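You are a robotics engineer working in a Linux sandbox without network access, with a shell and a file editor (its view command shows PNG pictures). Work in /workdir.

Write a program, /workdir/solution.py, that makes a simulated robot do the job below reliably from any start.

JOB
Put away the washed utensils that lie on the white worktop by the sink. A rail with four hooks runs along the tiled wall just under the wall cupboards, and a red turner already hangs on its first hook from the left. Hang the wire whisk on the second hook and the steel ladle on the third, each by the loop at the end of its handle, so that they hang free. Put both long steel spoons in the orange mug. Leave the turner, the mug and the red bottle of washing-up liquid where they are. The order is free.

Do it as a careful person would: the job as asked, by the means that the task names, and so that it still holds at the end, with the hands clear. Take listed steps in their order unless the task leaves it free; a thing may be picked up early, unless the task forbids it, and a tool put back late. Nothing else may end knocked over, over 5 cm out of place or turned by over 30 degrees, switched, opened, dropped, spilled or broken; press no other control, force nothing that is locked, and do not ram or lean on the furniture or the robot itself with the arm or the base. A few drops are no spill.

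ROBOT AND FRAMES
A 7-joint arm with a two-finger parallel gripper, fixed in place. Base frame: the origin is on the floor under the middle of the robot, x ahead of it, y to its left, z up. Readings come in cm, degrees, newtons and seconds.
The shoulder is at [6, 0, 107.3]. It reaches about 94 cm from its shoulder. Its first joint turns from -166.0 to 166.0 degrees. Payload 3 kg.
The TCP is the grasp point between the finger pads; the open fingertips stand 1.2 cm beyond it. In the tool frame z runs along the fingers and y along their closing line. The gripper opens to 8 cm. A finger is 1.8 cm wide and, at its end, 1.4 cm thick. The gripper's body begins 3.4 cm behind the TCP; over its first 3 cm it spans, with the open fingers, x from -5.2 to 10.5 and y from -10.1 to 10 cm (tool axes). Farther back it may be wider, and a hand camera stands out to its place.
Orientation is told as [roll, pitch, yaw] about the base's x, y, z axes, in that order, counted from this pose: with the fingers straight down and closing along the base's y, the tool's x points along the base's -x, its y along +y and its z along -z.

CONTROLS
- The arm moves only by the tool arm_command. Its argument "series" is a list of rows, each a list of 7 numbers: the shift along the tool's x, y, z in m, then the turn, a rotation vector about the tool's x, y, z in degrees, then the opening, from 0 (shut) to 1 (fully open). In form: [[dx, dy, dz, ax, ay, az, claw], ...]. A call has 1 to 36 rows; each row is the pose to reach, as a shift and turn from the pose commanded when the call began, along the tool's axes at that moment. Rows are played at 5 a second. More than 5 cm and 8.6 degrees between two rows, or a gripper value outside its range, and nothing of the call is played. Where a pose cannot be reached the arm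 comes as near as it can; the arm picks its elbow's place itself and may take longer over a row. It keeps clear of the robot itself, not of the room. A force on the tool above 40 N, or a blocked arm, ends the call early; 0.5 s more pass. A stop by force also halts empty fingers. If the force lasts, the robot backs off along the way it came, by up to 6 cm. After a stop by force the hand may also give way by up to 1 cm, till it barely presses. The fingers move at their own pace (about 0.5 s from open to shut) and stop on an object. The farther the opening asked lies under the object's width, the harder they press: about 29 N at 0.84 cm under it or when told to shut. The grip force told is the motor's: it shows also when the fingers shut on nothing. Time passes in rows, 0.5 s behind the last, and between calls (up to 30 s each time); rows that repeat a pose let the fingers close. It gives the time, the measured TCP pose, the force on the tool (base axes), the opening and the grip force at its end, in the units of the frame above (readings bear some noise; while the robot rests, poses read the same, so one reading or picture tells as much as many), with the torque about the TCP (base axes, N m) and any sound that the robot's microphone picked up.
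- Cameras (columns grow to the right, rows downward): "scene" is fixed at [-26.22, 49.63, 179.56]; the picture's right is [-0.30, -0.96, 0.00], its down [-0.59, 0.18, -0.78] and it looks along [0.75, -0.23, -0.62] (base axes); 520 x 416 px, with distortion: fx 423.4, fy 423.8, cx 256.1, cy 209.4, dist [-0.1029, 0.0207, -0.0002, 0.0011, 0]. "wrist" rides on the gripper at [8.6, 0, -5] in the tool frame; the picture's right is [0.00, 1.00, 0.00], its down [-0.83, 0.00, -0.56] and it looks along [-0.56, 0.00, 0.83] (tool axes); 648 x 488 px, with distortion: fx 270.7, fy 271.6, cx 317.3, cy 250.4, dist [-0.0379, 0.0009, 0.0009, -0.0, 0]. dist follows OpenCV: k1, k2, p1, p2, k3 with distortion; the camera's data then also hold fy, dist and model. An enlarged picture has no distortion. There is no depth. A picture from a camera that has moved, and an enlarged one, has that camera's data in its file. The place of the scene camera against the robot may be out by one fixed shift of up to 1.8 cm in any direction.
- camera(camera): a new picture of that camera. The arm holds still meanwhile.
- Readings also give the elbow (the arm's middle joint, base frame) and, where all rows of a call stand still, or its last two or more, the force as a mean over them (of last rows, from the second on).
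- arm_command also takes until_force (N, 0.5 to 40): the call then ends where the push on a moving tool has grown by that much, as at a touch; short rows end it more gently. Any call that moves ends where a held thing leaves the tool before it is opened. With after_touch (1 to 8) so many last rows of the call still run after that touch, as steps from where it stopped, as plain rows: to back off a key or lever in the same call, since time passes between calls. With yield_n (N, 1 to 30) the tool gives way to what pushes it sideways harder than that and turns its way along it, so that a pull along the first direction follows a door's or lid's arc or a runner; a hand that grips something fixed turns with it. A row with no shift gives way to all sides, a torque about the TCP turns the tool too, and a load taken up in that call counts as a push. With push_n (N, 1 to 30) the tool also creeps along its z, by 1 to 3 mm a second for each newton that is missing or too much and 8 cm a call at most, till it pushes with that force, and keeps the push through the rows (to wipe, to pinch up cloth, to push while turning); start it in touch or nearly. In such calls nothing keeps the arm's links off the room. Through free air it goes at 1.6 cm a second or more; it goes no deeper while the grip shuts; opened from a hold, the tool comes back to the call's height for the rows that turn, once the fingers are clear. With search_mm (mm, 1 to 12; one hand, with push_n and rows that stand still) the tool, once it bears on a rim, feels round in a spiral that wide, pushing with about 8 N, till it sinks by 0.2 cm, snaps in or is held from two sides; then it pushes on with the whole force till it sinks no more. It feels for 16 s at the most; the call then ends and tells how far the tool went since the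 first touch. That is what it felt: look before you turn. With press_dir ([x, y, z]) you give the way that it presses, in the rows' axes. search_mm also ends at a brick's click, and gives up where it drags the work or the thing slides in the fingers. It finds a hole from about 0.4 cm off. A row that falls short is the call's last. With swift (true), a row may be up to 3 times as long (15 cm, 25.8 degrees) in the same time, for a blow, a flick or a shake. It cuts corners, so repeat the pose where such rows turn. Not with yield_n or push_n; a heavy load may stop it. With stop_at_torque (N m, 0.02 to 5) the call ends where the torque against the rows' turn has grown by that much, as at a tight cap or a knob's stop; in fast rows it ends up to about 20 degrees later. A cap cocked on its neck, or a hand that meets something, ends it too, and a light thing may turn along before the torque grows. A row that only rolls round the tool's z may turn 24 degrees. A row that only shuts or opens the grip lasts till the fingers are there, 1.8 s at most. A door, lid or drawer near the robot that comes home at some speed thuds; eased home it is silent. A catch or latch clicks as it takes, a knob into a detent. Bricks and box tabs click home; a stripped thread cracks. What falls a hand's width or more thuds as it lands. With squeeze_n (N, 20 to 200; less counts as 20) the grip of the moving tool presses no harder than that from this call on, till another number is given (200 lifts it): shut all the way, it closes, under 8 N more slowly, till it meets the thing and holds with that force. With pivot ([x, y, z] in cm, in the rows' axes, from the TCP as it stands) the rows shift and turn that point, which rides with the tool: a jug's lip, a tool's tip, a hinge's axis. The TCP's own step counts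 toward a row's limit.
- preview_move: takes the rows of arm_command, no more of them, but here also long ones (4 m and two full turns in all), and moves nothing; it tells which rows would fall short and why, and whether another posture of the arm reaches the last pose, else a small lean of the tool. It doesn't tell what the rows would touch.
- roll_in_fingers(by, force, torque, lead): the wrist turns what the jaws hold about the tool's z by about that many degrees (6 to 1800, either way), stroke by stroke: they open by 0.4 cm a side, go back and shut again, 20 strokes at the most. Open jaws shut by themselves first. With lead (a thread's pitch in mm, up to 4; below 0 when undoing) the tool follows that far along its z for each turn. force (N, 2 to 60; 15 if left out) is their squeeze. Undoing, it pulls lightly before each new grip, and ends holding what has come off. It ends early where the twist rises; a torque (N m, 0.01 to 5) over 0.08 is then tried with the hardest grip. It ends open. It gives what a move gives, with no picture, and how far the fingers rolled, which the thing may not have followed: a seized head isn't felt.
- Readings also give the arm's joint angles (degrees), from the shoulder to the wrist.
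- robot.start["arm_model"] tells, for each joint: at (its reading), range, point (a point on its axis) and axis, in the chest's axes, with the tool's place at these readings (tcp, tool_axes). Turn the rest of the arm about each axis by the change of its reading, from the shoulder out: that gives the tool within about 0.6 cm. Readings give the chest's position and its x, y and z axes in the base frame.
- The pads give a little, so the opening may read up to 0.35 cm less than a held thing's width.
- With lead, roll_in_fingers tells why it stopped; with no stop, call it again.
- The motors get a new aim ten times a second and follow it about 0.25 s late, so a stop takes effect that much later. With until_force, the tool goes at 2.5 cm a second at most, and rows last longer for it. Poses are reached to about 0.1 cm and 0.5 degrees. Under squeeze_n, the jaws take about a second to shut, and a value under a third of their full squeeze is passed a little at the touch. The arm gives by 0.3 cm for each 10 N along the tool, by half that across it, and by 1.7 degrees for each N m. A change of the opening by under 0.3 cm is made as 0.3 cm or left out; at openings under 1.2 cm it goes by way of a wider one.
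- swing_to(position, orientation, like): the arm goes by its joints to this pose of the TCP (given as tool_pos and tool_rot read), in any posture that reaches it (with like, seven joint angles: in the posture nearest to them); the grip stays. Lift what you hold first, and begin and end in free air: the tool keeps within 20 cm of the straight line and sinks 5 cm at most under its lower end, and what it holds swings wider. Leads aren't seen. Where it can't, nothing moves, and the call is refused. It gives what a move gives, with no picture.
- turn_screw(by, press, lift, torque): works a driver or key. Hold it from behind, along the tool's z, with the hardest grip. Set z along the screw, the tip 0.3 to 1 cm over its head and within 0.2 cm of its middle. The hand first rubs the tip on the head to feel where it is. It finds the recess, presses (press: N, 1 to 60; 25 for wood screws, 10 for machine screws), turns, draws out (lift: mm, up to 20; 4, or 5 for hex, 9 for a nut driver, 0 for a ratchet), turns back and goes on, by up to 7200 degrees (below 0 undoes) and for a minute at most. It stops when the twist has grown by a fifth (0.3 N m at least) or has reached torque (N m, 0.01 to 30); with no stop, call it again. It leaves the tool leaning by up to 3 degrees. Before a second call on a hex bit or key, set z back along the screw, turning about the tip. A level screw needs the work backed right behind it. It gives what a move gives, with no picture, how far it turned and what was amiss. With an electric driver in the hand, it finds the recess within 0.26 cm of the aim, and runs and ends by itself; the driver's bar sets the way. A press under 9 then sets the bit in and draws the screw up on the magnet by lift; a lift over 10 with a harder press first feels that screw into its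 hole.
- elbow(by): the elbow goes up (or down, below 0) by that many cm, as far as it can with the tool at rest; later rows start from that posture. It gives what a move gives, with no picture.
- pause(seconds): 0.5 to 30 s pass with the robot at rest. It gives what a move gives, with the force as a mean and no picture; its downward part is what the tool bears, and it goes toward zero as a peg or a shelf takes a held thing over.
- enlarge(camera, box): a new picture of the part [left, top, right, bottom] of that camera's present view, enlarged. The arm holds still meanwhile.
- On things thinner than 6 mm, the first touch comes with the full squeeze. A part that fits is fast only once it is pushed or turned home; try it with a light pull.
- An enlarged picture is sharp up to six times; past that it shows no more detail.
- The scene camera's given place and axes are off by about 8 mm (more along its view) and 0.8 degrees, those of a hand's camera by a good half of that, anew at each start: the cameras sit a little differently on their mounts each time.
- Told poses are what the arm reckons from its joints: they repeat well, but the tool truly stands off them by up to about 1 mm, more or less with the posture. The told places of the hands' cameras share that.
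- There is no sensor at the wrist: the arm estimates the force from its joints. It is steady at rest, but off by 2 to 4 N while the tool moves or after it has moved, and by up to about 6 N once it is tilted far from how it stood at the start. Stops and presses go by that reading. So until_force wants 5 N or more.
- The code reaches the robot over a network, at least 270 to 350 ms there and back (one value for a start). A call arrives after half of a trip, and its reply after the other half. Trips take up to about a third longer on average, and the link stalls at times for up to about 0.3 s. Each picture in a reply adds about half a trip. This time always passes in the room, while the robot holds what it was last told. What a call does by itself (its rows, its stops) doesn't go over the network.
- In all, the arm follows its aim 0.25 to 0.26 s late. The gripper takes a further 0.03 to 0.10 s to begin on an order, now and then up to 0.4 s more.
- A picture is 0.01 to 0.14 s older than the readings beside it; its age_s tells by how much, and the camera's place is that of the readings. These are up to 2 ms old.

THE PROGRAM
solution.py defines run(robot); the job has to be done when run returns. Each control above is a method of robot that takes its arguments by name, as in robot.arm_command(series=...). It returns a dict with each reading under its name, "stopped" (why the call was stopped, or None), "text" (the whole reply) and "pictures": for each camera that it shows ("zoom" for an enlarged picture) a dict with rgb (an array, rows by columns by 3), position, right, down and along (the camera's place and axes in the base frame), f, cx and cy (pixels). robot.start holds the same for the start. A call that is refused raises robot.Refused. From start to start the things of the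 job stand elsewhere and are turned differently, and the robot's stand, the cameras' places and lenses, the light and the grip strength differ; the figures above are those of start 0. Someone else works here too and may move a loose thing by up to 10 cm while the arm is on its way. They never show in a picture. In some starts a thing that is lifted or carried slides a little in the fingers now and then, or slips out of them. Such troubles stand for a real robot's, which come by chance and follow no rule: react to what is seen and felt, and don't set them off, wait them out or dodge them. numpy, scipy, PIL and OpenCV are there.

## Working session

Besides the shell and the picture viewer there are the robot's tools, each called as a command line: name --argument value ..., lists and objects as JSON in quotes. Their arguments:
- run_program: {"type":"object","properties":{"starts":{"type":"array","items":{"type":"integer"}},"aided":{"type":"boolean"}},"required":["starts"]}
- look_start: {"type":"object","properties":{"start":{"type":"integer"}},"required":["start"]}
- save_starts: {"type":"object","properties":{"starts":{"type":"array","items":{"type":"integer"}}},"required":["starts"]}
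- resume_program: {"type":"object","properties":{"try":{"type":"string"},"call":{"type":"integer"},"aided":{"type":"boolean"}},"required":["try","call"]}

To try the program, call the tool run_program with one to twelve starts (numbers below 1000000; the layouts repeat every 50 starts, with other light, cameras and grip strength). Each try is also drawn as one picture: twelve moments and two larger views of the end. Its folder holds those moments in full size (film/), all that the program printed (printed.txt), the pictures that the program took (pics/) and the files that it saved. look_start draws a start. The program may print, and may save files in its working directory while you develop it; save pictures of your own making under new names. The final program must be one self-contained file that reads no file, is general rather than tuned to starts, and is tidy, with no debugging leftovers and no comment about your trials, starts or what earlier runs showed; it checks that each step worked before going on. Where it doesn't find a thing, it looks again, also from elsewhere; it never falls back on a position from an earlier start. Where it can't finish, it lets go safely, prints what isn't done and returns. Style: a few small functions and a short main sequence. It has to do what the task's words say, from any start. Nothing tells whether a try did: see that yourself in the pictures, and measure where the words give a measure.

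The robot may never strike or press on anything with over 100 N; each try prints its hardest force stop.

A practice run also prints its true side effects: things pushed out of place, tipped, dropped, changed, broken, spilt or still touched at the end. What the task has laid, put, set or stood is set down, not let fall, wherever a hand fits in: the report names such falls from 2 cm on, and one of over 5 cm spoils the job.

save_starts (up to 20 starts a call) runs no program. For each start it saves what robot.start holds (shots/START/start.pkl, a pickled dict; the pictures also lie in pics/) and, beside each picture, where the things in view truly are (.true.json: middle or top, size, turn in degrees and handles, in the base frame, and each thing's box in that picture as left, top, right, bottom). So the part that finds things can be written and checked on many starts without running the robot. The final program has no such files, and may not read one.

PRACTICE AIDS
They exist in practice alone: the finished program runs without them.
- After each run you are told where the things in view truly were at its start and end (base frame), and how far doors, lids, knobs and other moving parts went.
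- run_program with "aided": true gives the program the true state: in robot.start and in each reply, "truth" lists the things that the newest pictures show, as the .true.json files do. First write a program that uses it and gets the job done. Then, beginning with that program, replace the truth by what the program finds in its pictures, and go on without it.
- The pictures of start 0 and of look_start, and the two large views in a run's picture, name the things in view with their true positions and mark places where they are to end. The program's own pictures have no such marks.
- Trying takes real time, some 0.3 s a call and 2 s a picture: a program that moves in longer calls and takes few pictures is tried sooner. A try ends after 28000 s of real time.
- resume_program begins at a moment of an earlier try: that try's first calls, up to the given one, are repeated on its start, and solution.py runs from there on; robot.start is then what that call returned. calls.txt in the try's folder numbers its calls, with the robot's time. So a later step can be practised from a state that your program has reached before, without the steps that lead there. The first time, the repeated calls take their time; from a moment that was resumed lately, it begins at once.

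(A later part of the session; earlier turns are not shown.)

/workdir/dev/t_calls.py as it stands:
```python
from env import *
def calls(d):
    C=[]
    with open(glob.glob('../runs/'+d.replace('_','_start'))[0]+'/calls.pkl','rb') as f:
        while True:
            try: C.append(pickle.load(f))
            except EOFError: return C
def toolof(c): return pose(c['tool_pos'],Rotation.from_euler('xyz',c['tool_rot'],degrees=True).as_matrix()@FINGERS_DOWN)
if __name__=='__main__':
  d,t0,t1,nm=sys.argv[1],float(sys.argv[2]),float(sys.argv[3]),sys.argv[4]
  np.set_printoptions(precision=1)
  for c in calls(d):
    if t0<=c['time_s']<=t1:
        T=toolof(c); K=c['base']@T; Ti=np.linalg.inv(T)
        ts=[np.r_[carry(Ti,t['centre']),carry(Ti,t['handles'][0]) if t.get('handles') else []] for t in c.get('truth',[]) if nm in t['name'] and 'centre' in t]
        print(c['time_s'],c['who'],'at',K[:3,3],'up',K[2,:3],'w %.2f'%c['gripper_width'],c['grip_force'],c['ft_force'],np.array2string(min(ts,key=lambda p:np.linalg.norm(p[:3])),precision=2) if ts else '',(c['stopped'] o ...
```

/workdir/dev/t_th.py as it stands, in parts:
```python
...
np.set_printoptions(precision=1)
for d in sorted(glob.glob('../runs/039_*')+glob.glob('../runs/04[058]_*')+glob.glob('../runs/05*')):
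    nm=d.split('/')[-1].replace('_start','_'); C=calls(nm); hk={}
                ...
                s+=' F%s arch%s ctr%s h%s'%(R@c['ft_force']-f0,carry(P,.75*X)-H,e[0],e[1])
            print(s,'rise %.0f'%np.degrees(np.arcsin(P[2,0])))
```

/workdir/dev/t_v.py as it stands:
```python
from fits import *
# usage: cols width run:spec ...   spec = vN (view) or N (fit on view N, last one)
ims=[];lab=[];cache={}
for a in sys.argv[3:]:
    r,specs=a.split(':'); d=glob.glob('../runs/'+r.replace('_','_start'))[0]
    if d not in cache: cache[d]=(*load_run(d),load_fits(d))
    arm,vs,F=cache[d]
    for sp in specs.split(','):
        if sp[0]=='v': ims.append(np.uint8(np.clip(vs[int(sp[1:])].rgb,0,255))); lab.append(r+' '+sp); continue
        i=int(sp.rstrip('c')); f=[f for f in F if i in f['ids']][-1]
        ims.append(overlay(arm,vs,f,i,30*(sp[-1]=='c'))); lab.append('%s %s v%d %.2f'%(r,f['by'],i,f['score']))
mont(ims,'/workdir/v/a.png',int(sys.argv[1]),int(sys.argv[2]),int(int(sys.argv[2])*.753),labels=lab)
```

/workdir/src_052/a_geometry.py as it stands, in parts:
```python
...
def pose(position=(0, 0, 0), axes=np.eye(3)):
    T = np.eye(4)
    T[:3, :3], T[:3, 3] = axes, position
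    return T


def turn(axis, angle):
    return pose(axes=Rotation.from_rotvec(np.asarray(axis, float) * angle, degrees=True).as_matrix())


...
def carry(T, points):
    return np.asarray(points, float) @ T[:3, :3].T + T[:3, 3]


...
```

View /workdir/v/a.png

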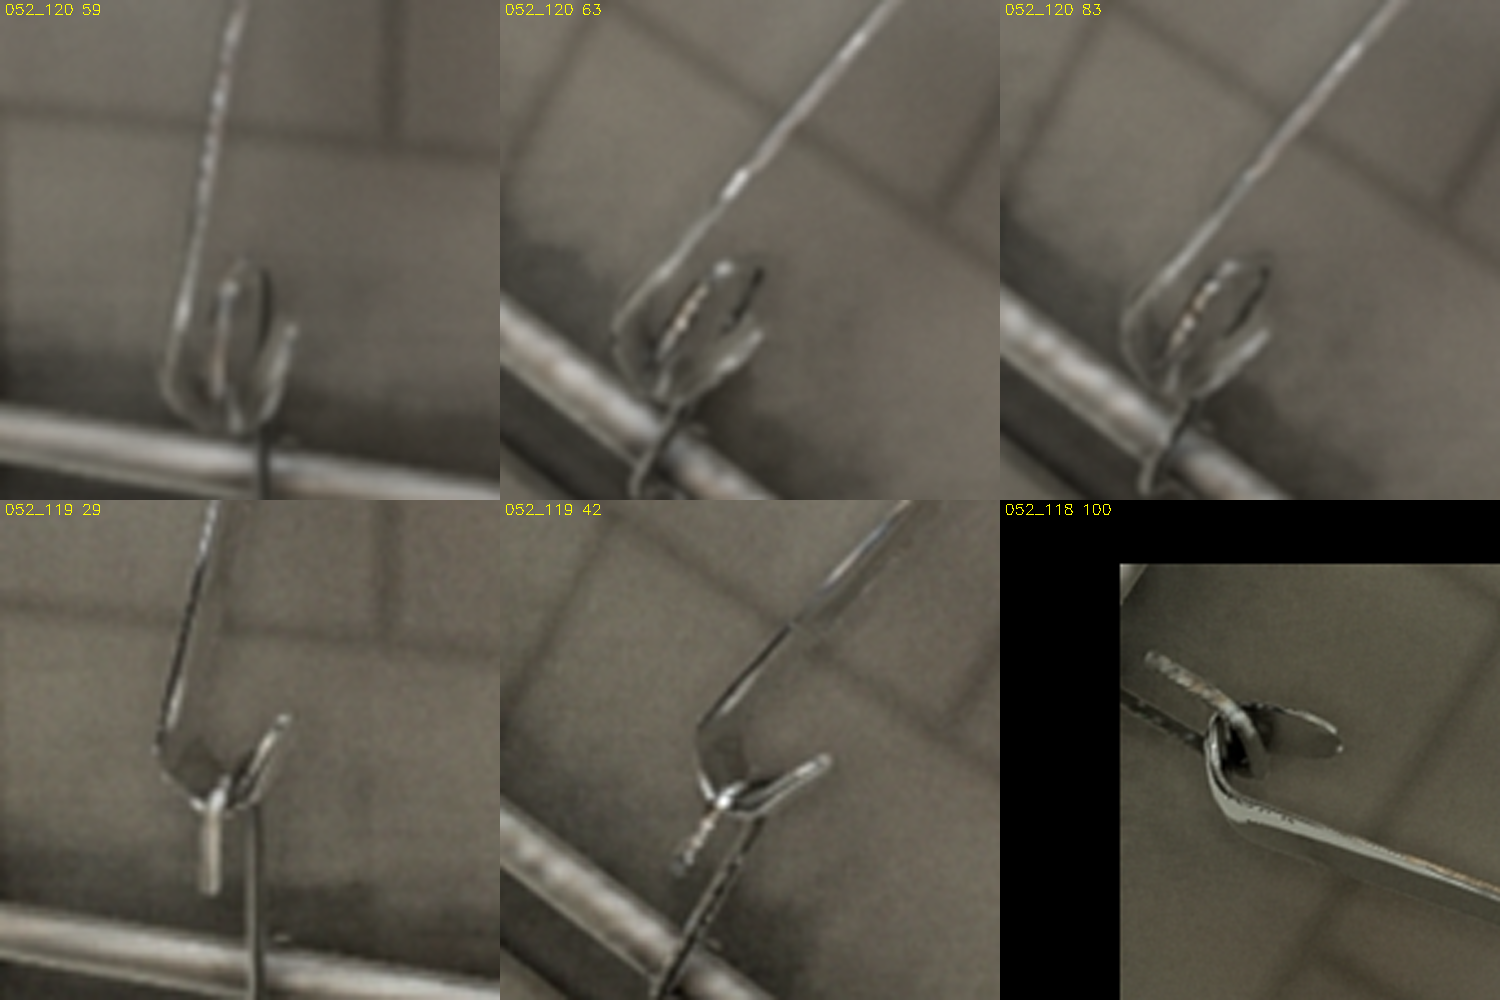

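```bash
cd /workdir; diff src_048/i_hang.py src/i_hang.py; cd dev; ./py t_calls.py 052_118 495 566 ladle;  ./py t_calls.py 052_118 1444 1470 ladle; cat t_hk.py | head -30
```

```text
9c9
< LEAD_IN = np.array([pose((-21, -8 - 1.6 * k, -2 - 2 * k)) for k in range(7)])        # the way up to a hook, backwards
---
> LEAD_IN = np.array([pose((-21 - 0.8 * k, -8 - 2.4 * k, -2 - 2 * k)) for k in range(7)])        # the way up to a hook, backwards
77a78,95
> def lower_loop(arm, hook, over, threaded):
>     """Lower the whisk's loop, here and there, till a tug tells that the hook's tip is in it; gives the hook's pose as felt."""
>     sight = unit((hook @ over - arm.tool @ arm.lens)[:3, 3] * (1, 1, 0))      # along it the loop's place is least sure
>     for aside in (-0.1, -0.4, 0.2, -0.7, 0.5, -1, 0.8, -1.3):
>         see_held(arm)
>         guess = pose(aside * sight) @ hook
>         arm.move(arm.tool_for(guess @ over))
>         arm.move(arm.tool_for(guess @ threaded), step=0.15, until_force=10)
>         note("lowered", aside, (arm.tool @ arm.held)[:3, 3] - hook[:3, 3], arm.reading["ft_force"], arm.reading["stopped"])
>         if not arm.reading["stopped"] and (arm.tool @ arm.held - guess @ threaded)[2, 3] < 0.3:
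>             arm.move(arm.tool_for(guess @ threaded @ pose(-1.3 * X)), step=0.1, until_force=10)
>             note("tug", (arm.tool @ arm.held)[:3, 3] - hook[:3, 3], arm.reading["ft_force"], arm.reading["stopped"])
>             if arm.reading["stopped"]:
>                 return pose(0.8 * aside * sight) @ hook
>         arm.move(pose(1.8 * Z) @ arm.aim, step=0.5)
>     raise Failed("the whisk's loop would not go over its hook")
> 
> 
79c97
<     """Bring the whisk's loop over the hook's tip and try it with a tug; gives the tool's way to swing it down."""
---
>     """Bring the whisk's loop over the hook's tip; gives the tool's way to swing it down."""
95,111c113,114
<     sight = unit(((hook @ over) - tool(over) @ arm.lens)[:3, 3] * (1, 1, 0))      # along it the loop's place is least sure
<     for aside in (-0.1, -0.4, 0.2, -0.7, 0.5, -1, 0.8, -1.3):
<         see_held(arm)
<         shift = pose(aside * sight)
<         arm.move(tool(shift @ over))
<         arm.move(tool(shift @ threaded), step=0.15, until_force=10)
<         note("lowered", aside, (arm.tool @ arm.held)[:3, 3] - hook[:3, 3], arm.reading["ft_force"], arm.reading["stopped"])
<         if not arm.reading["stopped"] and (arm.tool @ arm.held - hook @ threaded)[2, 3] < 0.3:
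<             arm.move(tool(shift @ threaded @ pose(-1.3 * X)), step=0.1, until_force=10)
<             note("tug", (arm.tool @ arm.held)[:3, 3] - hook[:3, 3], arm.reading["ft_force"], arm.reading["stopped"])
<             if arm.reading["stopped"]:
<                 break
<         arm.move(pose(1.8 * Z) @ arm.aim, step=0.5)
<     else:
<         arm.move(*map(tool, (over, *around[::-1], near)), step=1.5)
<         raise Failed("the whisk's loop would not go over its hook")
<     hook = pose(0.8 * aside * sight) @ hook
---
>     with arm.leaving_by(*map(tool, (over, *around[::-1], near))):
>         hook = lower_loop(arm, hook, over, threaded)
123c126,127
<     return [leaning(*step) for step in ((-5, high, -1.8), (-0.4, high, -1.8), (-0.4, high, lean), (0.2, 2.2, lean), (0, -2.2, lean))]
---
>     return [leaning(*step) for step in ((-5, high + lean, -1.8), (-0.4, high + lean, -1.8), (-0.4, high + lean, 0),
>                                         (-0.4, high, lean), (0.2, 2.2, lean), (0, -2.2, lean))]
134c138
<     for aside, lean in ((0, 0.5), (-0.3, 1.2), (0.3, 1.2)):
---
>     for aside, lean in ((0, 0.5), (0.3, 1.1), (-0.3, 1.1)):
136,138c140,143
<         front, *over, low = ladle_way(entry, aside, lean)
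<         arm.move(*map(tool, (front, *over)), step=0.7)
<         arm.move(tool(low), step=0.15, until_force=10)
---
>         *over, funnel, low = map(tool, ladle_way(entry, aside, lean))
>         with arm.leaving_by(over[0]):
>             arm.move(*over, step=0.7)
>         arm.move(funnel, low, step=0.15, until_force=10)
143c148
<         arm.move(*map(tool, (*over[::-1], front)), step=0.7)
---
>         arm.move(*over[::-1], step=0.7)
495.2 come_to_hook at [-43.5 -38.6 119.6] up [0.7 0.7 0.1] w 1.12 20.8 [-0.1, -1.1, -1.9] [ 4.26 -0.13 -3.31 10.03  0.   -1.03] 
499.8 come_to_hook at [-17.7 -16.1 133.7] up [0.7 0.7 0.1] w 1.12 21.5 [-0.1, -0.1, -1.5] [ 4.24 -0.16 -3.25 10.02 -0.04 -1.  ] 
504.4 thread_ladle at [-13.1 -16.9 133.1] up [0.7 0.7 0.1] w 1.12 20.9 [-1.2, -0.6, -1.0] [ 4.25 -0.14 -3.33 10.   -0.01 -1.  ] 
512.5 thread_ladle at [-12.6 -18.1 128. ] up [0.7 0.7 0.1] w 1.12 20.5 [-0.4, -1.2, -2.8] [ 4.21 -0.15 -3.21 10.03  0.05 -0.86] 
515.5 thread_ladle at [-12.6 -18.5 126.4] up [0.7 0.7 0.1] w 1.12 20.6 [-0.1, -0.6, -2.6] [ 4.26 -0.21 -3.31 10.01  0.06 -0.98] 
521.2 thread_ladle at [-17.7 -16.  133.5] up [0.7 0.7 0.1] w 1.12 21.0 [-0.4, -0.4, -1.3] [ 4.26 -0.16 -3.27 10.02 -0.01 -0.96] 
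526.2 thread_ladle at [-12.8 -17.4 133. ] up [0.7 0.7 0.1] w 1.12 20.9 [-1.8, 0.0, -1.0] [ 4.28 -0.12 -3.21 10.04  0.04 -0.93] 
534.4 thread_ladle at [-12.3 -18.6 128. ] up [0.7 0.7 0.1] w 1.12 21.1 [-0.1, -1.3, -2.1] [ 4.32 -0.16 -3.26 10.05  0.   -0.87] 
537.4 thread_ladle at [-12.4 -19.  126.4] up [0.7 0.7 0.1] w 1.12 20.3 [-0.6, 0.7, -1.0] [ 4.24 -0.16 -3.23 10.   -0.01 -0.95] 
543.1 thread_ladle at [-17.4 -15.7 134.1] up [0.7 0.7 0.1] w 1.12 21.3 [-0.2, -0.1, -2.6] [ 4.26 -0.16 -3.26  9.98  0.   -0.88] 
548.1 thread_ladle at [-13.3 -17.7 133. ] up [0.7 0.7 0.1] w 1.12 21.3 [-1.9, -0.7, -2.6] [ 4.33 -0.18 -3.25 10.06 -0.02 -0.87] 
556.2 thread_ladle at [-12.9 -18.8 128. ] up [0.7 0.7 0.1] w 1.12 21.4 [0.6, 0.6, -2.9] [ 4.26 -0.15 -3.22  9.99  0.01 -0.85] 
559.4 thread_ladle at [-13.  -19.3 126.4] up [0.7 0.7 0.1] w 1.12 21.1 [-2.0, -0.2, -2.3] [ 4.3  -0.23 -3.23  9.96 -0.   -0.88] 
565.0 thread_ladle at [-17.9 -16.  134.1] up [0.7 0.7 0.1] w 1.12 20.8 [-1.6, -1.2, -1.2] [ 4.23 -0.22 -3.25 10.03  0.01 -0.86] 
1447.9 come_to_hook at [-16.  -15.1 133.1] up [0.7 0.6 0.2] w 1.12 20.1 [-2.5, -2.2, -0.5] [ 4.45 -0.08 -2.54  9.77  0.02  0.65] 
1452.4 thread_ladle at [-11.6 -15.9 132.5] up [0.7 0.6 0.2] w 1.12 21.2 [-0.3, -0.8, -1.5] [ 4.19  0.02 -2.71  9.71  0.1  -0.03] 
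1459.7 thread_ladle at [-11.  -16.7 128.7] up [0.7 0.6 0.2] w 1.15 21.3 [-0.4, 0.9, 1.7] [ 4.07  0.01 -2.77  9.72  0.21 -0.16] stopped in row 32: the force on the tool changed b
1464.8 hang at [ -8.3 -15.7 126.7] up [0.8 0.5 0.1] w 1.12 21.2 [-2.6, -2.5, -1.9] [ 4.09  0.04 -2.86  9.68  0.17 -0.22] 
1469.7 hang at [ -8.2 -15.7 126.7] up [0.8 0.5 0.1] w 7.76 0.0 [0.3, -0.1, -1.7] [ 4.39 -4.08 -3.15  9.64 -1.79 -0.77] 
from t_calls import *
from fits import *
for d in sorted(glob.glob('../runs/04[058]_*')+glob.glob('../runs/05*')):
    nm=d.split('/')[-1].replace('_start','_'); C=calls(nm); hk={}
    for c in C:
        for t in c.get('truth',[]):
            if 'hook' in t['name'] and 'top' in t: hk[t['name']]=np.array(t['top'])
    out=[]
    for f in load_fits(d):
        if f['by']=='find_hook':
            k=[n for n in hk if ('third' in n)==(f['start'][1,3]<-5)][0]
            out.append('%s %s %.2f'%('L' if f['start'][1,3]<-5 else 'W',np.round(f['T'][:3,3]-carry(f['base'],hk[k]),2),f['score']))
    print(nm,' | '.join(out))
```

```bash
cd /workdir/dev; ./py t_v.py 3 648 052_118:38,40,98 052_120:56,57 052_119:28; ls t_*.py | tr '\n' ' '
```

```text
t_17.py t_23.py t_9.py t_along.py t_bar.py t_bar2.py t_bar3.py t_bar4.py t_base.py t_box.py t_cal.py t_cal2.py t_calls.py t_carry.py t_close.py t_close2.py t_dbg.py t_drop.py t_end.py t_f3.py t_find.py t_find2.py t_fit.py t_fit2.py t_gap.py t_grasp.py t_hang.py t_hang2.py t_hang3.py t_he.py t_he2.py t_held0.py t_held1.py t_held2.py t_held3.py t_held4.py t_hk.py t_hung.py t_k2.py t_k3.py t_k4.py t_kitchen.py t_lad.py t_lad2.py t_lad3.py t_lad4.py t_last.py t_lay.py t_lay2.py t_m1.py t_m2.py t_m3.py t_m4.py t_m5.py t_m6.py t_map.py t_map2.py t_mug.py t_near.py t_out.py t_pad.py t_pad2.py t_pad3.py t_patch.py t_piv.py t_plan.py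 t_prof.py t_r.py t_r125.py t_ref.py t_roll.py t_roll2.py t_roll3.py t_sil.py t_sil2.py t_sink.py t_slide.py t_spoon.py t_spot.py t_spot2.py t_st.py t_strip.py t_surv.py t_surv2.py t_sv.py t_sw.py t_sw2.py t_th.py t_tilt.py t_tr.py t_v.py t_x.py t_z.py 
```

View /workdir/v/a.png

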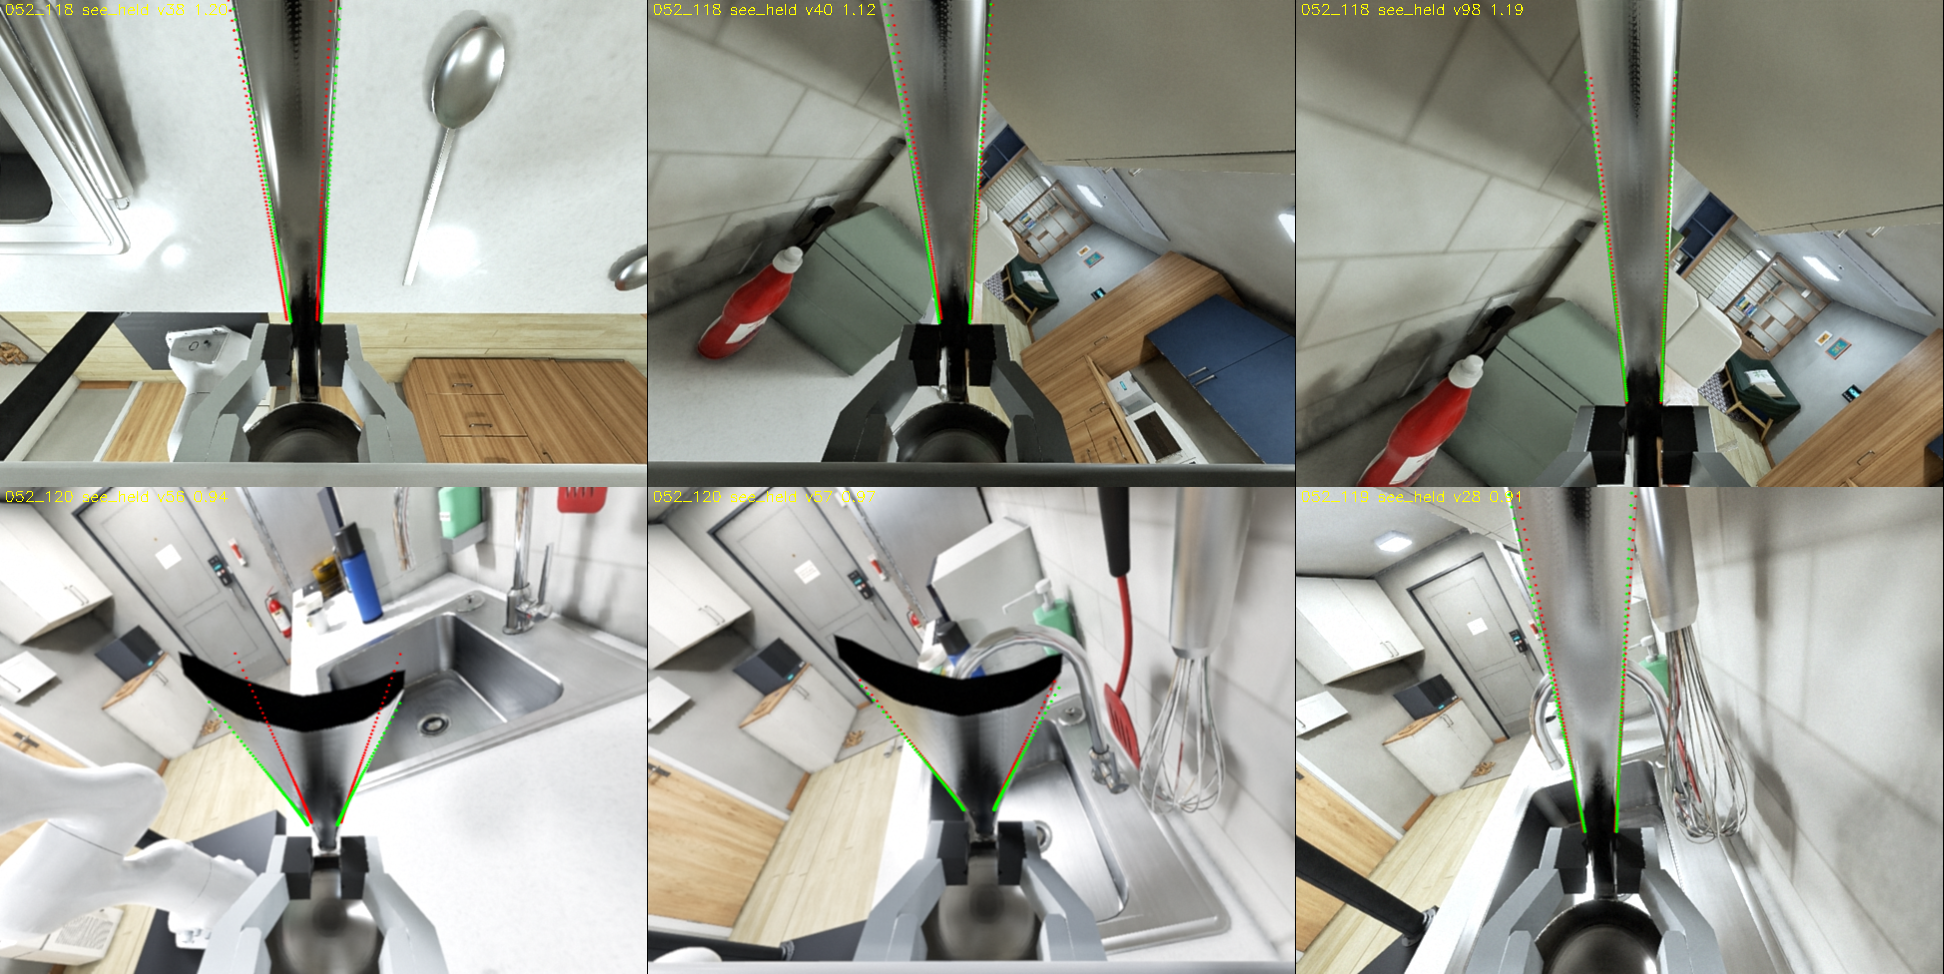

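```bash
cd /workdir/dev; cat > t_pe.py <<'E'
from t_calls import *
np.set_printoptions(precision=2)
rows=[]
for d in sorted(glob.glob('../runs/039_*')+glob.glob('../runs/04[058]_*')+glob.glob('../runs/05*')):
    nm=d.split('/')[-1].replace('_start','_'); C=calls(nm)
    seg=[]; last=None
    for c in C:
        t=[t for t in c.get('truth',[]) if t['name']=='ladle' and t.get('handles')]
        if c['holding']=='ladle' and t and c['who'] in('pick','come_to_hook','thread_ladle'):
            Ti=np.linalg.inv(toolof(c)); tl=carry(Ti,[t[0]['centre'],t[0]['handles'][0]]); e=carry(np.linalg.inv(c['held']),tl)
            key=(c['who'],c['held'].tobytes())
            if key!=last:
                rows.append((nm,c['time_s'],c['who'],tl,e,c['held'],c['gripper_width'])); last=key
pickle.dump(rows,open('pe.pkl','wb'))
for r in rows:
    if r[2]!='come_to_hook' and r[0][:3]=='052': print(r[0],r[1],r[2],'true h',r[3][1],'est ctr',r[4][0],'h',r[4][1],r[6])
import matplotlib; matplotlib.use('Agg'); import matplotlib.pyplot as plt
fig,ax=plt.subplots(2,3,figsize=(16,10))
for j,w in enumerate(('pick','come_to_hook','thread_ladle')):
    R=[r for r in rows if r[2]==w]
    ax[0,j].scatter([r[3][1][2] for r in R],[r[4][1][2] for r in R],c=[r[4][1][0] for r in R],vmin=-9.8,vmax=-8.2); ax[0,j].set_ylim(0,2.5); ax[0,j].set_xlim(-5,3); ax[0,j].set_title(w+' h z vs tool z')
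    ax[1,j].scatter([r[4][0][2] for r in R],[r[4][1][2] for r in R]); ax[1,j].set_ylim(0,2.5); ax[1,j].set_xlim(3.5,5)
plt.savefig('/workdir/v/a.png',dpi=80)
E
./py t_pe.py 2>&1 | tail -70
```

```text
052_117 650.5 pick true h [10.06  0.01  0.05] est ctr [-14.46   0.16   4.06] h [-9.08 -0.01  0.93] 1.1
052_117 688.0 thread_ladle true h [10.12 -0.04 -1.07] est ctr [-14.45  -0.12   4.53] h [-8.94 -0.11  1.62] 1.1
052_118 480.6 pick true h [ 9.99 -0.05 -1.04] est ctr [-14.46   0.14   4.09] h [-9.13  0.05  0.97] 1.12
052_118 504.4 thread_ladle true h [10.   -0.01 -1.  ] est ctr [-14.42   0.35   4.18] h [-9.15  0.2   0.91] 1.12
052_118 526.2 thread_ladle true h [10.04  0.04 -0.93] est ctr [-14.44   0.38   4.12] h [-9.12  0.23  0.96] 1.12
052_118 548.1 thread_ladle true h [10.06 -0.02 -0.87] est ctr [-14.4    0.5    4.16] h [-9.11  0.33  0.92] 1.12
052_118 880.8 pick true h [9.48 0.02 0.46] est ctr [-14.36   0.     4.1 ] h [-9.   -0.01  0.99] 1.15
052_118 908.0 thread_ladle true h [9.49 0.04 0.58] est ctr [-14.18   0.01   4.26] h [-9.05 -0.13  0.77] 1.15
052_118 929.5 thread_ladle true h [9.5  0.09 0.53] est ctr [-14.16  -0.     4.29] h [-9.06 -0.14  0.74] 1.15
052_118 950.9 thread_ladle true h [9.53 0.03 0.56] est ctr [-14.22   0.     4.22] h [-9.02 -0.07  0.72] 1.15
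052_118 1423.3 pick true h [ 9.69 -0.01  0.61] est ctr [-14.03   0.09   4.06] h [-8.75  0.    0.95] 1.12
052_118 1452.4 thread_ladle true h [ 9.71  0.1  -0.03] est ctr [-14.09   0.17   4.52] h [-8.75  0.04  1.5 ] 1.12
052_119 289.7 pick true h [10.18 -0.05 -1.1 ] est ctr [-14.27   0.14   4.09] h [-8.88  0.05  0.97] 1.11
052_119 328.6 thread_ladle true h [10.13  0.01 -1.13] est ctr [-14.31   0.02   4.47] h [-8.9  -0.05  1.41] 1.11
052_120 415.9 pick true h [10.7   0.01  0.09] est ctr [-13.84   0.12   4.08] h [-8.52 -0.01  0.86] 1.11
052_120 678.9 pick true h [10.7  -0.04  0.12] est ctr [-13.89   0.13   4.09] h [-8.55  0.04  0.88] 1.11
052_120 705.9 thread_ladle true h [ 8.81 -0.01 -4.44] est ctr [-13.99  -0.03   4.37] h [-8.75  0.15  1.04] 1.11
052_121 515.3 pick true h [10.25  0.05 -0.02] est ctr [-14.34   0.11   4.13] h [-8.95 -0.05  1.02] 1.12
052_121 565.2 thread_ladle true h [10.16 -0.04 -0.21] est ctr [-14.44  -0.06   4.53] h [-9.03 -0.16  1.5 ] 1.12
052_122 396.6 pick true h [10.05 -0.02 -1.1 ] est ctr [-14.45   0.1    4.13] h [-9.06  0.02  1.02] 1.11
052_122 431.4 thread_ladle true h [ 9.96 -0.05 -1.29] est ctr [-14.55   0.25   4.  ] h [-9.12  0.21  1.08] 1.14
052_123 411.5 pick true h [10.54 -0.04  0.02] est ctr [-14.04   0.16   4.1 ] h [-8.65  0.04  0.98] 1.09
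052_123 556.8 pick true h [10.68 -0.06  0.09] est ctr [-13.87   0.16   4.02] h [-8.54  0.06  0.91] 1.09
052_123 1369.4 pick true h [11.13 -0.01  0.03] est ctr [-13.42   0.03   4.01] h [-8.11  0.02  0.9 ] 1.09
052_123 1398.6 thread_ladle true h [11.24  0.01  0.05] est ctr [-13.46  -0.14   4.14] h [-7.98 -0.09  1.15] 1.09
052_125 290.9 pick true h [10.43  0.02  2.04] est ctr [-14.17   0.04   2.03] h [-8.83 -0.02 -1.08] 1.18
052_125 438.7 pick true h [10.26 -0.03 -0.01] est ctr [-14.27   0.22   4.11] h [-8.93  0.03  0.99] 1.1
052_125 476.3 thread_ladle true h [10.18 -0.1  -0.29] est ctr [-14.44   0.36   4.39] h [-9.01  0.28  1.36] 1.1
052_128 414.0 pick true h [10.29 -0.06 -1.06] est ctr [-14.13   0.15   4.05] h [-8.8   0.06  0.94] 1.12
052_128 437.5 thread_ladle true h [10.24 -0.01 -1.35] est ctr [-14.2    0.33   4.39] h [-8.81  0.15  1.42] 1.12
052_130 421.6 pick true h [10.37  0.03 -1.04] est ctr [-14.13   0.13   4.13] h [-8.74 -0.03  0.92] 1.1
052_130 466.6 thread_ladle true h [10.39 -0.05 -1.03] est ctr [-14.06   0.18   4.37] h [-8.71  0.01  1.28] 1.1
052_132 284.5 pick true h [10.14 -0.17 -1.11] est ctr [-14.26   0.16   4.1 ] h [-8.94  0.17  0.98] 1.09
052_132 319.1 thread_ladle true h [10.15 -0.08 -1.07] est ctr [-14.45  -0.     4.18] h [-8.92 -0.01  1.26] 1.09
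052_159 558.7 pick true h [ 9.81 -0.05 -1.94] est ctr [-14.49   0.19   4.16] h [-9.16  0.05  0.94] 1.1
052_159 836.1 pick true h [10.32 -0.05 -0.06] est ctr [-14.21   0.02   4.06] h [-8.88  0.06  0.95] 1.1
052_159 864.0 thread_ladle true h [10.29 -0.06 -0.31] est ctr [-14.36   0.     4.61] h [-8.9   0.13  1.54] 1.1
Traceback (most recent call last):
  File "/workdir/dev/t_pe.py", line 17, in <module>
    import matplotlib; matplotlib.use('Agg'); import matplotlib.pyplot as plt
    ^^^^^^^^^^^^^^^^^
ModuleNotFoundError: No module named 'matplotlib'
```

```bash
cd /workdir/dev; cat > t_geo.py <<'E'
from t_calls import *
np.set_printoptions(precision=2)
for d in sorted(glob.glob('../runs/039_*')+glob.glob('../runs/04[058]_*')+glob.glob('../runs/05*')):
    nm=d.split('/')[-1].replace('_start','_'); C=calls(nm); hk={}
    for c in C:
        for t in c.get('truth',[]):
            if 'third' in t['name'] and 'top' in t: hk=np.array(t['top'])
    for i,c in enumerate(C):
        if c['who']=='thread_ladle' and C[i-1]['who']!='thread_ladle':
            s=nm+' '
            for c in C[i:i+2]:
                T=c['base']@toolof(c); P=T@c['held']; H=carry(c['base'],hk)
                t=[t for t in c.get('truth',[]) if t['name']=='ladle']
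                if not(t and t[0].get('handles')): continue
                e=carry(np.linalg.inv(P),carry(c['base'],[t[0]['centre'],t[0]['handles'][0]]))
                # correct the pose by the truth: nominal ctr (-14.3,0.1,4.1), h(-8.93,0,.95)
                a0=np.array([[-14.3,.1,4.1],[-8.93,0,.95]]); dv=e[1]-e[0]; d0=a0[1]-a0[0]
                pit=np.arctan2(dv[2],dv[0])-np.arctan2(d0[2],d0[0])
                Q=pose(e.mean(0)*(1,0,1))@turn(Y,-np.degrees(pit))@pose(-a0.mean(0)*(1,0,1))
                Pt=P@Q
                tip=carry(np.linalg.inv(Pt),H+(-1.4,0,1.9)); low=carry(np.linalg.inv(Pt),H+(-1,0,.7))
                s+=' | tip%s low%s'%(tip,low)
            zx=P[:3,2]*np.sign(-P[1,2])
            print(s,'rise %.0f'%np.degrees(np.arcsin(P[2,0])),'n',zx)
E
./py t_geo.py | cut -c1-200
```

```text
039_112  | tip[-0.31  1.33  0.26] low[-1.11  0.38  0.51] | tip[1.07 1.82 0.17] low[0.26 0.88 0.41] rise 55 n [-0.27 -0.92 -0.3 ]
039_127  | tip[ 0.03  1.29 -0.08] low[-0.82  0.42  0.27] | tip[ 1.14  1.58 -0.44] low[ 0.28  0.72 -0.08] rise 59 n [-0.14 -0.94 -0.31]
039_129  | tip[0.22 1.38 0.13] low[-0.76  0.59  0.3 ] | tip[1.38 1.7  0.02] low[0.4  0.92 0.19] rise 68 n [-0.16 -0.97 -0.17]
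039_131  | tip[0.11 1.18 0.22] low[-0.86  0.4   0.42] | tip[ 1.42  1.51 -0.15] low[0.45 0.73 0.06] rise 68 n [-0.06 -0.98 -0.17]
039_133  | tip[0.15 1.42 0.07] low[-0.83  0.64  0.25] | tip[1.34 1.72 0.13] low[0.36 0.94 0.3 ] rise 68 n [-0.16 -0.97 -0.16]
039_135  | tip[0.11 1.52 0.39] low[-0.86  0.73  0.57] | tip[ 1.36  1.8  -0.12] low[0.39 1.01 0.08] rise 68 n [-0.06 -0.98 -0.17]
039_137  | tip[ 0.28  1.51 -0.09] low[-0.64  0.73  0.28] | tip[ 1.39  1.78 -0.47] low[ 0.48  1.   -0.08] rise 62 n [-0.11 -0.94 -0.32]
039_139  | tip[-0.29  1.27  0.26] low[-1.27  0.48  0.44] | tip[ 1.43  1.6  -0.2 ] low[0.45 0.82 0.  ] rise 68 n [-0.06 -0.98 -0.17]
040_63  | tip[0.08 1.2  0.14] low[-0.9   0.42  0.31] | tip[ 1.45  1.51 -0.04] low[0.47 0.73 0.14] rise 68 n [-0.16 -0.97 -0.16]
040_71  | tip[ 0.18  1.37 -0.1 ] low[-0.68  0.5   0.24] | tip[ 1.27  1.64 -0.3 ] low[0.41 0.78 0.04] rise 59 n [-0.15 -0.94 -0.31]
040_74  | tip[-0.25 -0.92  0.07] low[-0.89  0.15  0.28] | tip[ 0.75 -1.53 -0.12] low[ 0.11 -0.46  0.08] rise 46 n [ 0.32 -0.91  0.26]
040_75  | tip[-2.09 -1.36 -1.53] low[-3.03 -2.15 -1.22] | tip[-2.01 -1.38 -1.34] low[-2.96 -2.17 -1.04] rise 62 n [-0.12 -0.94 -0.32]
040_75  | tip[-2.44 -1.02 -1.64] low[-3.31 -1.89 -1.34] | tip[-2.36 -1.01 -1.45] low[-3.23 -1.87 -1.16] rise 58 n [-0.14 -0.94 -0.31]
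040_75  | tip[-2.19 -0.9  -1.51] low[-3.06 -1.77 -1.22] | tip[-2.14 -0.93 -1.41] low[-3.02 -1.8  -1.14] rise 58 n [-0.15 -0.94 -0.31]
040_75  | tip[-2.39 -0.83 -1.55] low[-3.26 -1.69 -1.26] | tip[-2.39 -0.86 -1.55] low[-3.26 -1.73 -1.26] rise 58 n [-0.14 -0.94 -0.31]
040_75  | tip[0.67 1.22 0.34] low[-0.31  0.44  0.49] | tip[ 1.37  1.49 -0.12] low[0.4  0.7  0.06] rise 68 n [-0.16 -0.97 -0.16]
040_78  | tip[-0.25 -1.04  0.07] low[-0.96 -0.03  0.32] | tip[ 0.91 -1.71  0.02] low[ 0.2  -0.7   0.27] rise 50 n [ 0.29 -0.91  0.28]
040_80  | tip[-0.03  1.2   0.17] low[-1.    0.4   0.37] | tip[ 1.42  1.37 -0.15] low[0.45 0.6  0.06] rise 68 n [-0.06 -0.98 -0.17]
040_82  | tip[0.65 1.44 0.13] low[-0.32  0.66  0.3 ] | tip[ 1.38  1.52 -0.03] low[0.4  0.74 0.15] rise 68 n [-0.16 -0.97 -0.17]
040_86  | tip[ 0.23  1.39 -0.11] low[-0.73  0.6   0.15] | tip[ 1.51  1.63 -0.03] low[0.54 0.85 0.21] rise 68 n [-0.06 -0.98 -0.16]
040_88  | tip[-0.    1.47  0.2 ] low[-0.98  0.68  0.4 ] | tip[ 1.45  1.7  -0.3 ] low[ 0.47  0.93 -0.09] rise 68 n [-0.06 -0.98 -0.16]
045_124  | tip[ 0.06 -0.96  0.04] low[-0.48  0.17  0.21] | tip[ 0.61 -1.35  0.01] low[ 0.06 -0.23  0.18] rise 42 n [ 0.34 -0.91  0.24]
045_75  | tip[0.28 1.21 0.32] low[-0.7   0.43  0.47] | tip[ 1.45  1.56 -0.07] low[0.47 0.78 0.09] rise 68 n [-0.16 -0.97 -0.16]
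045_77  | tip[0.07 1.47 0.06] low[-0.81  0.6   0.34] | tip[ 1.18  1.73 -0.14] low[0.31 0.87 0.16] rise 58 n [-0.24 -0.92 -0.32]
045_79  | tip[-0.17  1.03  0.34] low[-1.15  0.24  0.47] | tip[1.44 1.51 0.02] low[0.46 0.72 0.17] rise 68 n [-0.16 -0.97 -0.17]
045_81  | tip[0.53 1.46 0.11] low[-0.44  0.67  0.33] | tip[ 1.41  1.77 -0.24] low[ 0.44  0.99 -0.01] rise 68 n [-0.06 -0.98 -0.16]
045_83  | tip[-0.04  1.37 -0.01] low[-0.88  0.49  0.35] | tip[ 1.23  1.64 -0.31] low[0.38 0.78 0.05] rise 59 n [-0.15 -0.94 -0.31]
045_84  | tip[-0.07  1.37 -0.14] low[-0.92  0.5   0.22] | tip[ 1.22  1.75 -0.47] low[ 0.37  0.88 -0.11] rise 59 n [-0.15 -0.94 -0.31]
045_85  | tip[0.27 1.35 0.21] low[-0.7   0.57  0.41] | tip[ 1.41  1.6  -0.21] low[0.44 0.82 0.  ] rise 68 n [-0.06 -0.98 -0.17]
045_87  | tip[0.65 1.16 0.18] low[-0.33  0.38  0.35] | tip[1.38 1.36 0.02] low[0.4  0.58 0.19] rise 68 n [-0.16 -0.97 -0.17]
045_89  | tip[0.05 1.24 0.06] low[-0.93  0.46  0.24] | tip[1.37 1.53 0.16] low[0.39 0.75 0.32] rise 68 n [-0.16 -0.97 -0.17]
048_101  | tip[-0.25  1.26  0.01] low[-1.1   0.39  0.34] | tip[ 1.22  1.7  -0.28] low[0.36 0.83 0.06] rise 59 n [-0.15 -0.94 -0.31]
048_102  | tip[-0.27  1.31 -0.11] low[-1.18  0.52  0.27] | tip[ 1.36  1.55 -0.95] low[ 0.45  0.78 -0.54] rise 62 n [-0.12 -0.94 -0.32]
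048_104  | tip[0.44 1.33 0.1 ] low[-0.43  0.47  0.39] | tip[1.24 1.52 0.03] low[0.36 0.66 0.31] rise 59 n [-0.24 -0.92 -0.31]
048_105  | tip[ 0.89  1.48 -0.08] low[-0.08  0.69  0.14] | tip[ 1.37  1.6  -0.38] low[ 0.4   0.82 -0.14] rise 68 n [-0.06 -0.98 -0.17]
048_105  | tip[0.69 1.55 0.3 ] low[-0.28  0.76  0.51] | tip[ 1.45  1.75 -0.1 ] low[0.48 0.97 0.13] rise 68 n [-0.06 -0.98 -0.16]
048_107  | tip[-0.12  1.44 -0.02] low[-0.99  0.57  0.28] | tip[ 1.25  1.82 -0.04] low[0.37 0.96 0.25] rise 59 n [-0.24 -0.92 -0.31]
048_111  | tip[ 0.09  1.21 -0.08] low[-0.77  0.34  0.24] | tip[ 1.19  1.55 -0.41] low[ 0.33  0.69 -0.07] rise 58 n [-0.24 -0.92 -0.31]
048_113  | tip[-0.02  1.17 -0.62] low[-0.85  0.3  -0.24] | tip[ 1.18  1.46 -0.89] low[ 0.34  0.6  -0.5 ] rise 59 n [-0.14 -0.94 -0.31]
048_114  | tip[-0.36  1.14  0.44] low[-1.35  0.35  0.42] | tip[1.38 1.56 0.23] low[0.38 0.79 0.22] rise 70 n [-0.1  -0.99 -0.  ]
048_116  | tip[ 0.39  1.04 -0.49] low[-0.53  0.25 -0.11] | tip[ 0.41  1.18 -0.32] low[-0.5   0.39  0.05] rise 62 n [-0.12 -0.94 -0.32]
050_108  | tip[-2.12  0.08  0.26] low[-3.1  -0.7   0.41] | tip[1.45 1.77 0.1 ] low[0.47 0.99 0.25] rise 68 n [-0.16 -0.97 -0.16]
052_117  | tip[-2.2   0.08 -0.14] low[-3.13 -0.7   0.19] | tip[ 1.43  1.48 -0.19] low[0.49 0.7  0.14] rise 62 n [-0.21 -0.92 -0.32]
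052_118  | tip[-1.35  0.92  1.27] low[-1.9   2.05  1.41] | tip[ 2.22 -2.93  1.43] low[ 1.67 -1.8   1.58] rise 42 n [ 0.34 -0.91  0.24]
052_118  | tip[-1.59  0.81  1.37] low[-2.23  1.89  1.52] | tip[ 2.3  -2.68  1.62] low[ 1.65 -1.61  1.76] rise 46 n [ 0.32 -0.91  0.26]
052_118  | tip[-2.03  0.69  0.35] low[-2.66  1.77  0.55] | tip[ 0.72 -1.93 -0.11] low[ 0.08 -0.86  0.1 ] rise 46 n [ 0.32 -0.91  0.26]
052_119  | tip[-2.36 -0.26  0.38] low[-3.34 -1.04  0.57] | tip[ 1.46  1.61 -0.22] low[ 0.48  0.83 -0.01] rise 68 n [-0.06 -0.98 -0.17]
052_120  | tip[-2.88 -0.38  0.26] low[-3.77 -1.24  0.51] | tip[ 0.23  1.55 -0.01] low[-0.66  0.69  0.26] rise 58 n [-0.25 -0.91 -0.33]
052_121  | tip[-2.03 -0.39  0.17] low[-2.88 -1.26  0.5 ] | tip[ 1.31  1.48 -0.27] low[0.45 0.62 0.07] rise 59 n [-0.15 -0.94 -0.31]
052_122  | tip[-2.3   0.06  0.22] low[-3.27 -0.72  0.43] | tip[ 1.41  1.97 -0.31] low[ 0.45  1.18 -0.08] rise 68 n [-0.06 -0.98 -0.17]
052_123  | tip[-3.26 -0.01  0.48] low[-4.31 -0.71  0.46] | tip[1.55 1.66 0.21] low[0.49 0.97 0.21] rise 75 n [-0.11 -0.99 -0.  ]
052_125  | tip[-2.26  0.07  0.26] low[-3.24 -0.71  0.41] | tip[1.35 1.84 0.12] low[0.37 1.05 0.27] rise 68 n [-0.16 -0.97 -0.16]
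052_128  | tip[-1.83  0.93  0.35] low[-2.56  1.94  0.58] | tip[ 0.96 -1.42 -0.11] low[ 0.24 -0.41  0.14] rise 51 n [ 0.3  -0.91  0.29]
052_130  | tip[-2.54 -0.08  0.37] low[-3.51 -0.87  0.55] | tip[ 1.42  1.73 -0.2 ] low[0.45 0.95 0.  ] rise 68 n [-0.06 -0.98 -0.16]
052_132  | tip[-2.27  0.14  0.18] low[-3.24 -0.65  0.39] | tip[ 1.42  1.77 -0.16] low[0.44 1.   0.06] rise 68 n [-0.06 -0.98 -0.16]
052_159  | tip[-2.44 -0.1   0.32] low[-3.42 -0.88  0.48] | tip[1.43 1.8  0.15] low[0.46 1.02 0.3 ] rise 68 n [-0.17 -0.97 -0.16]
```

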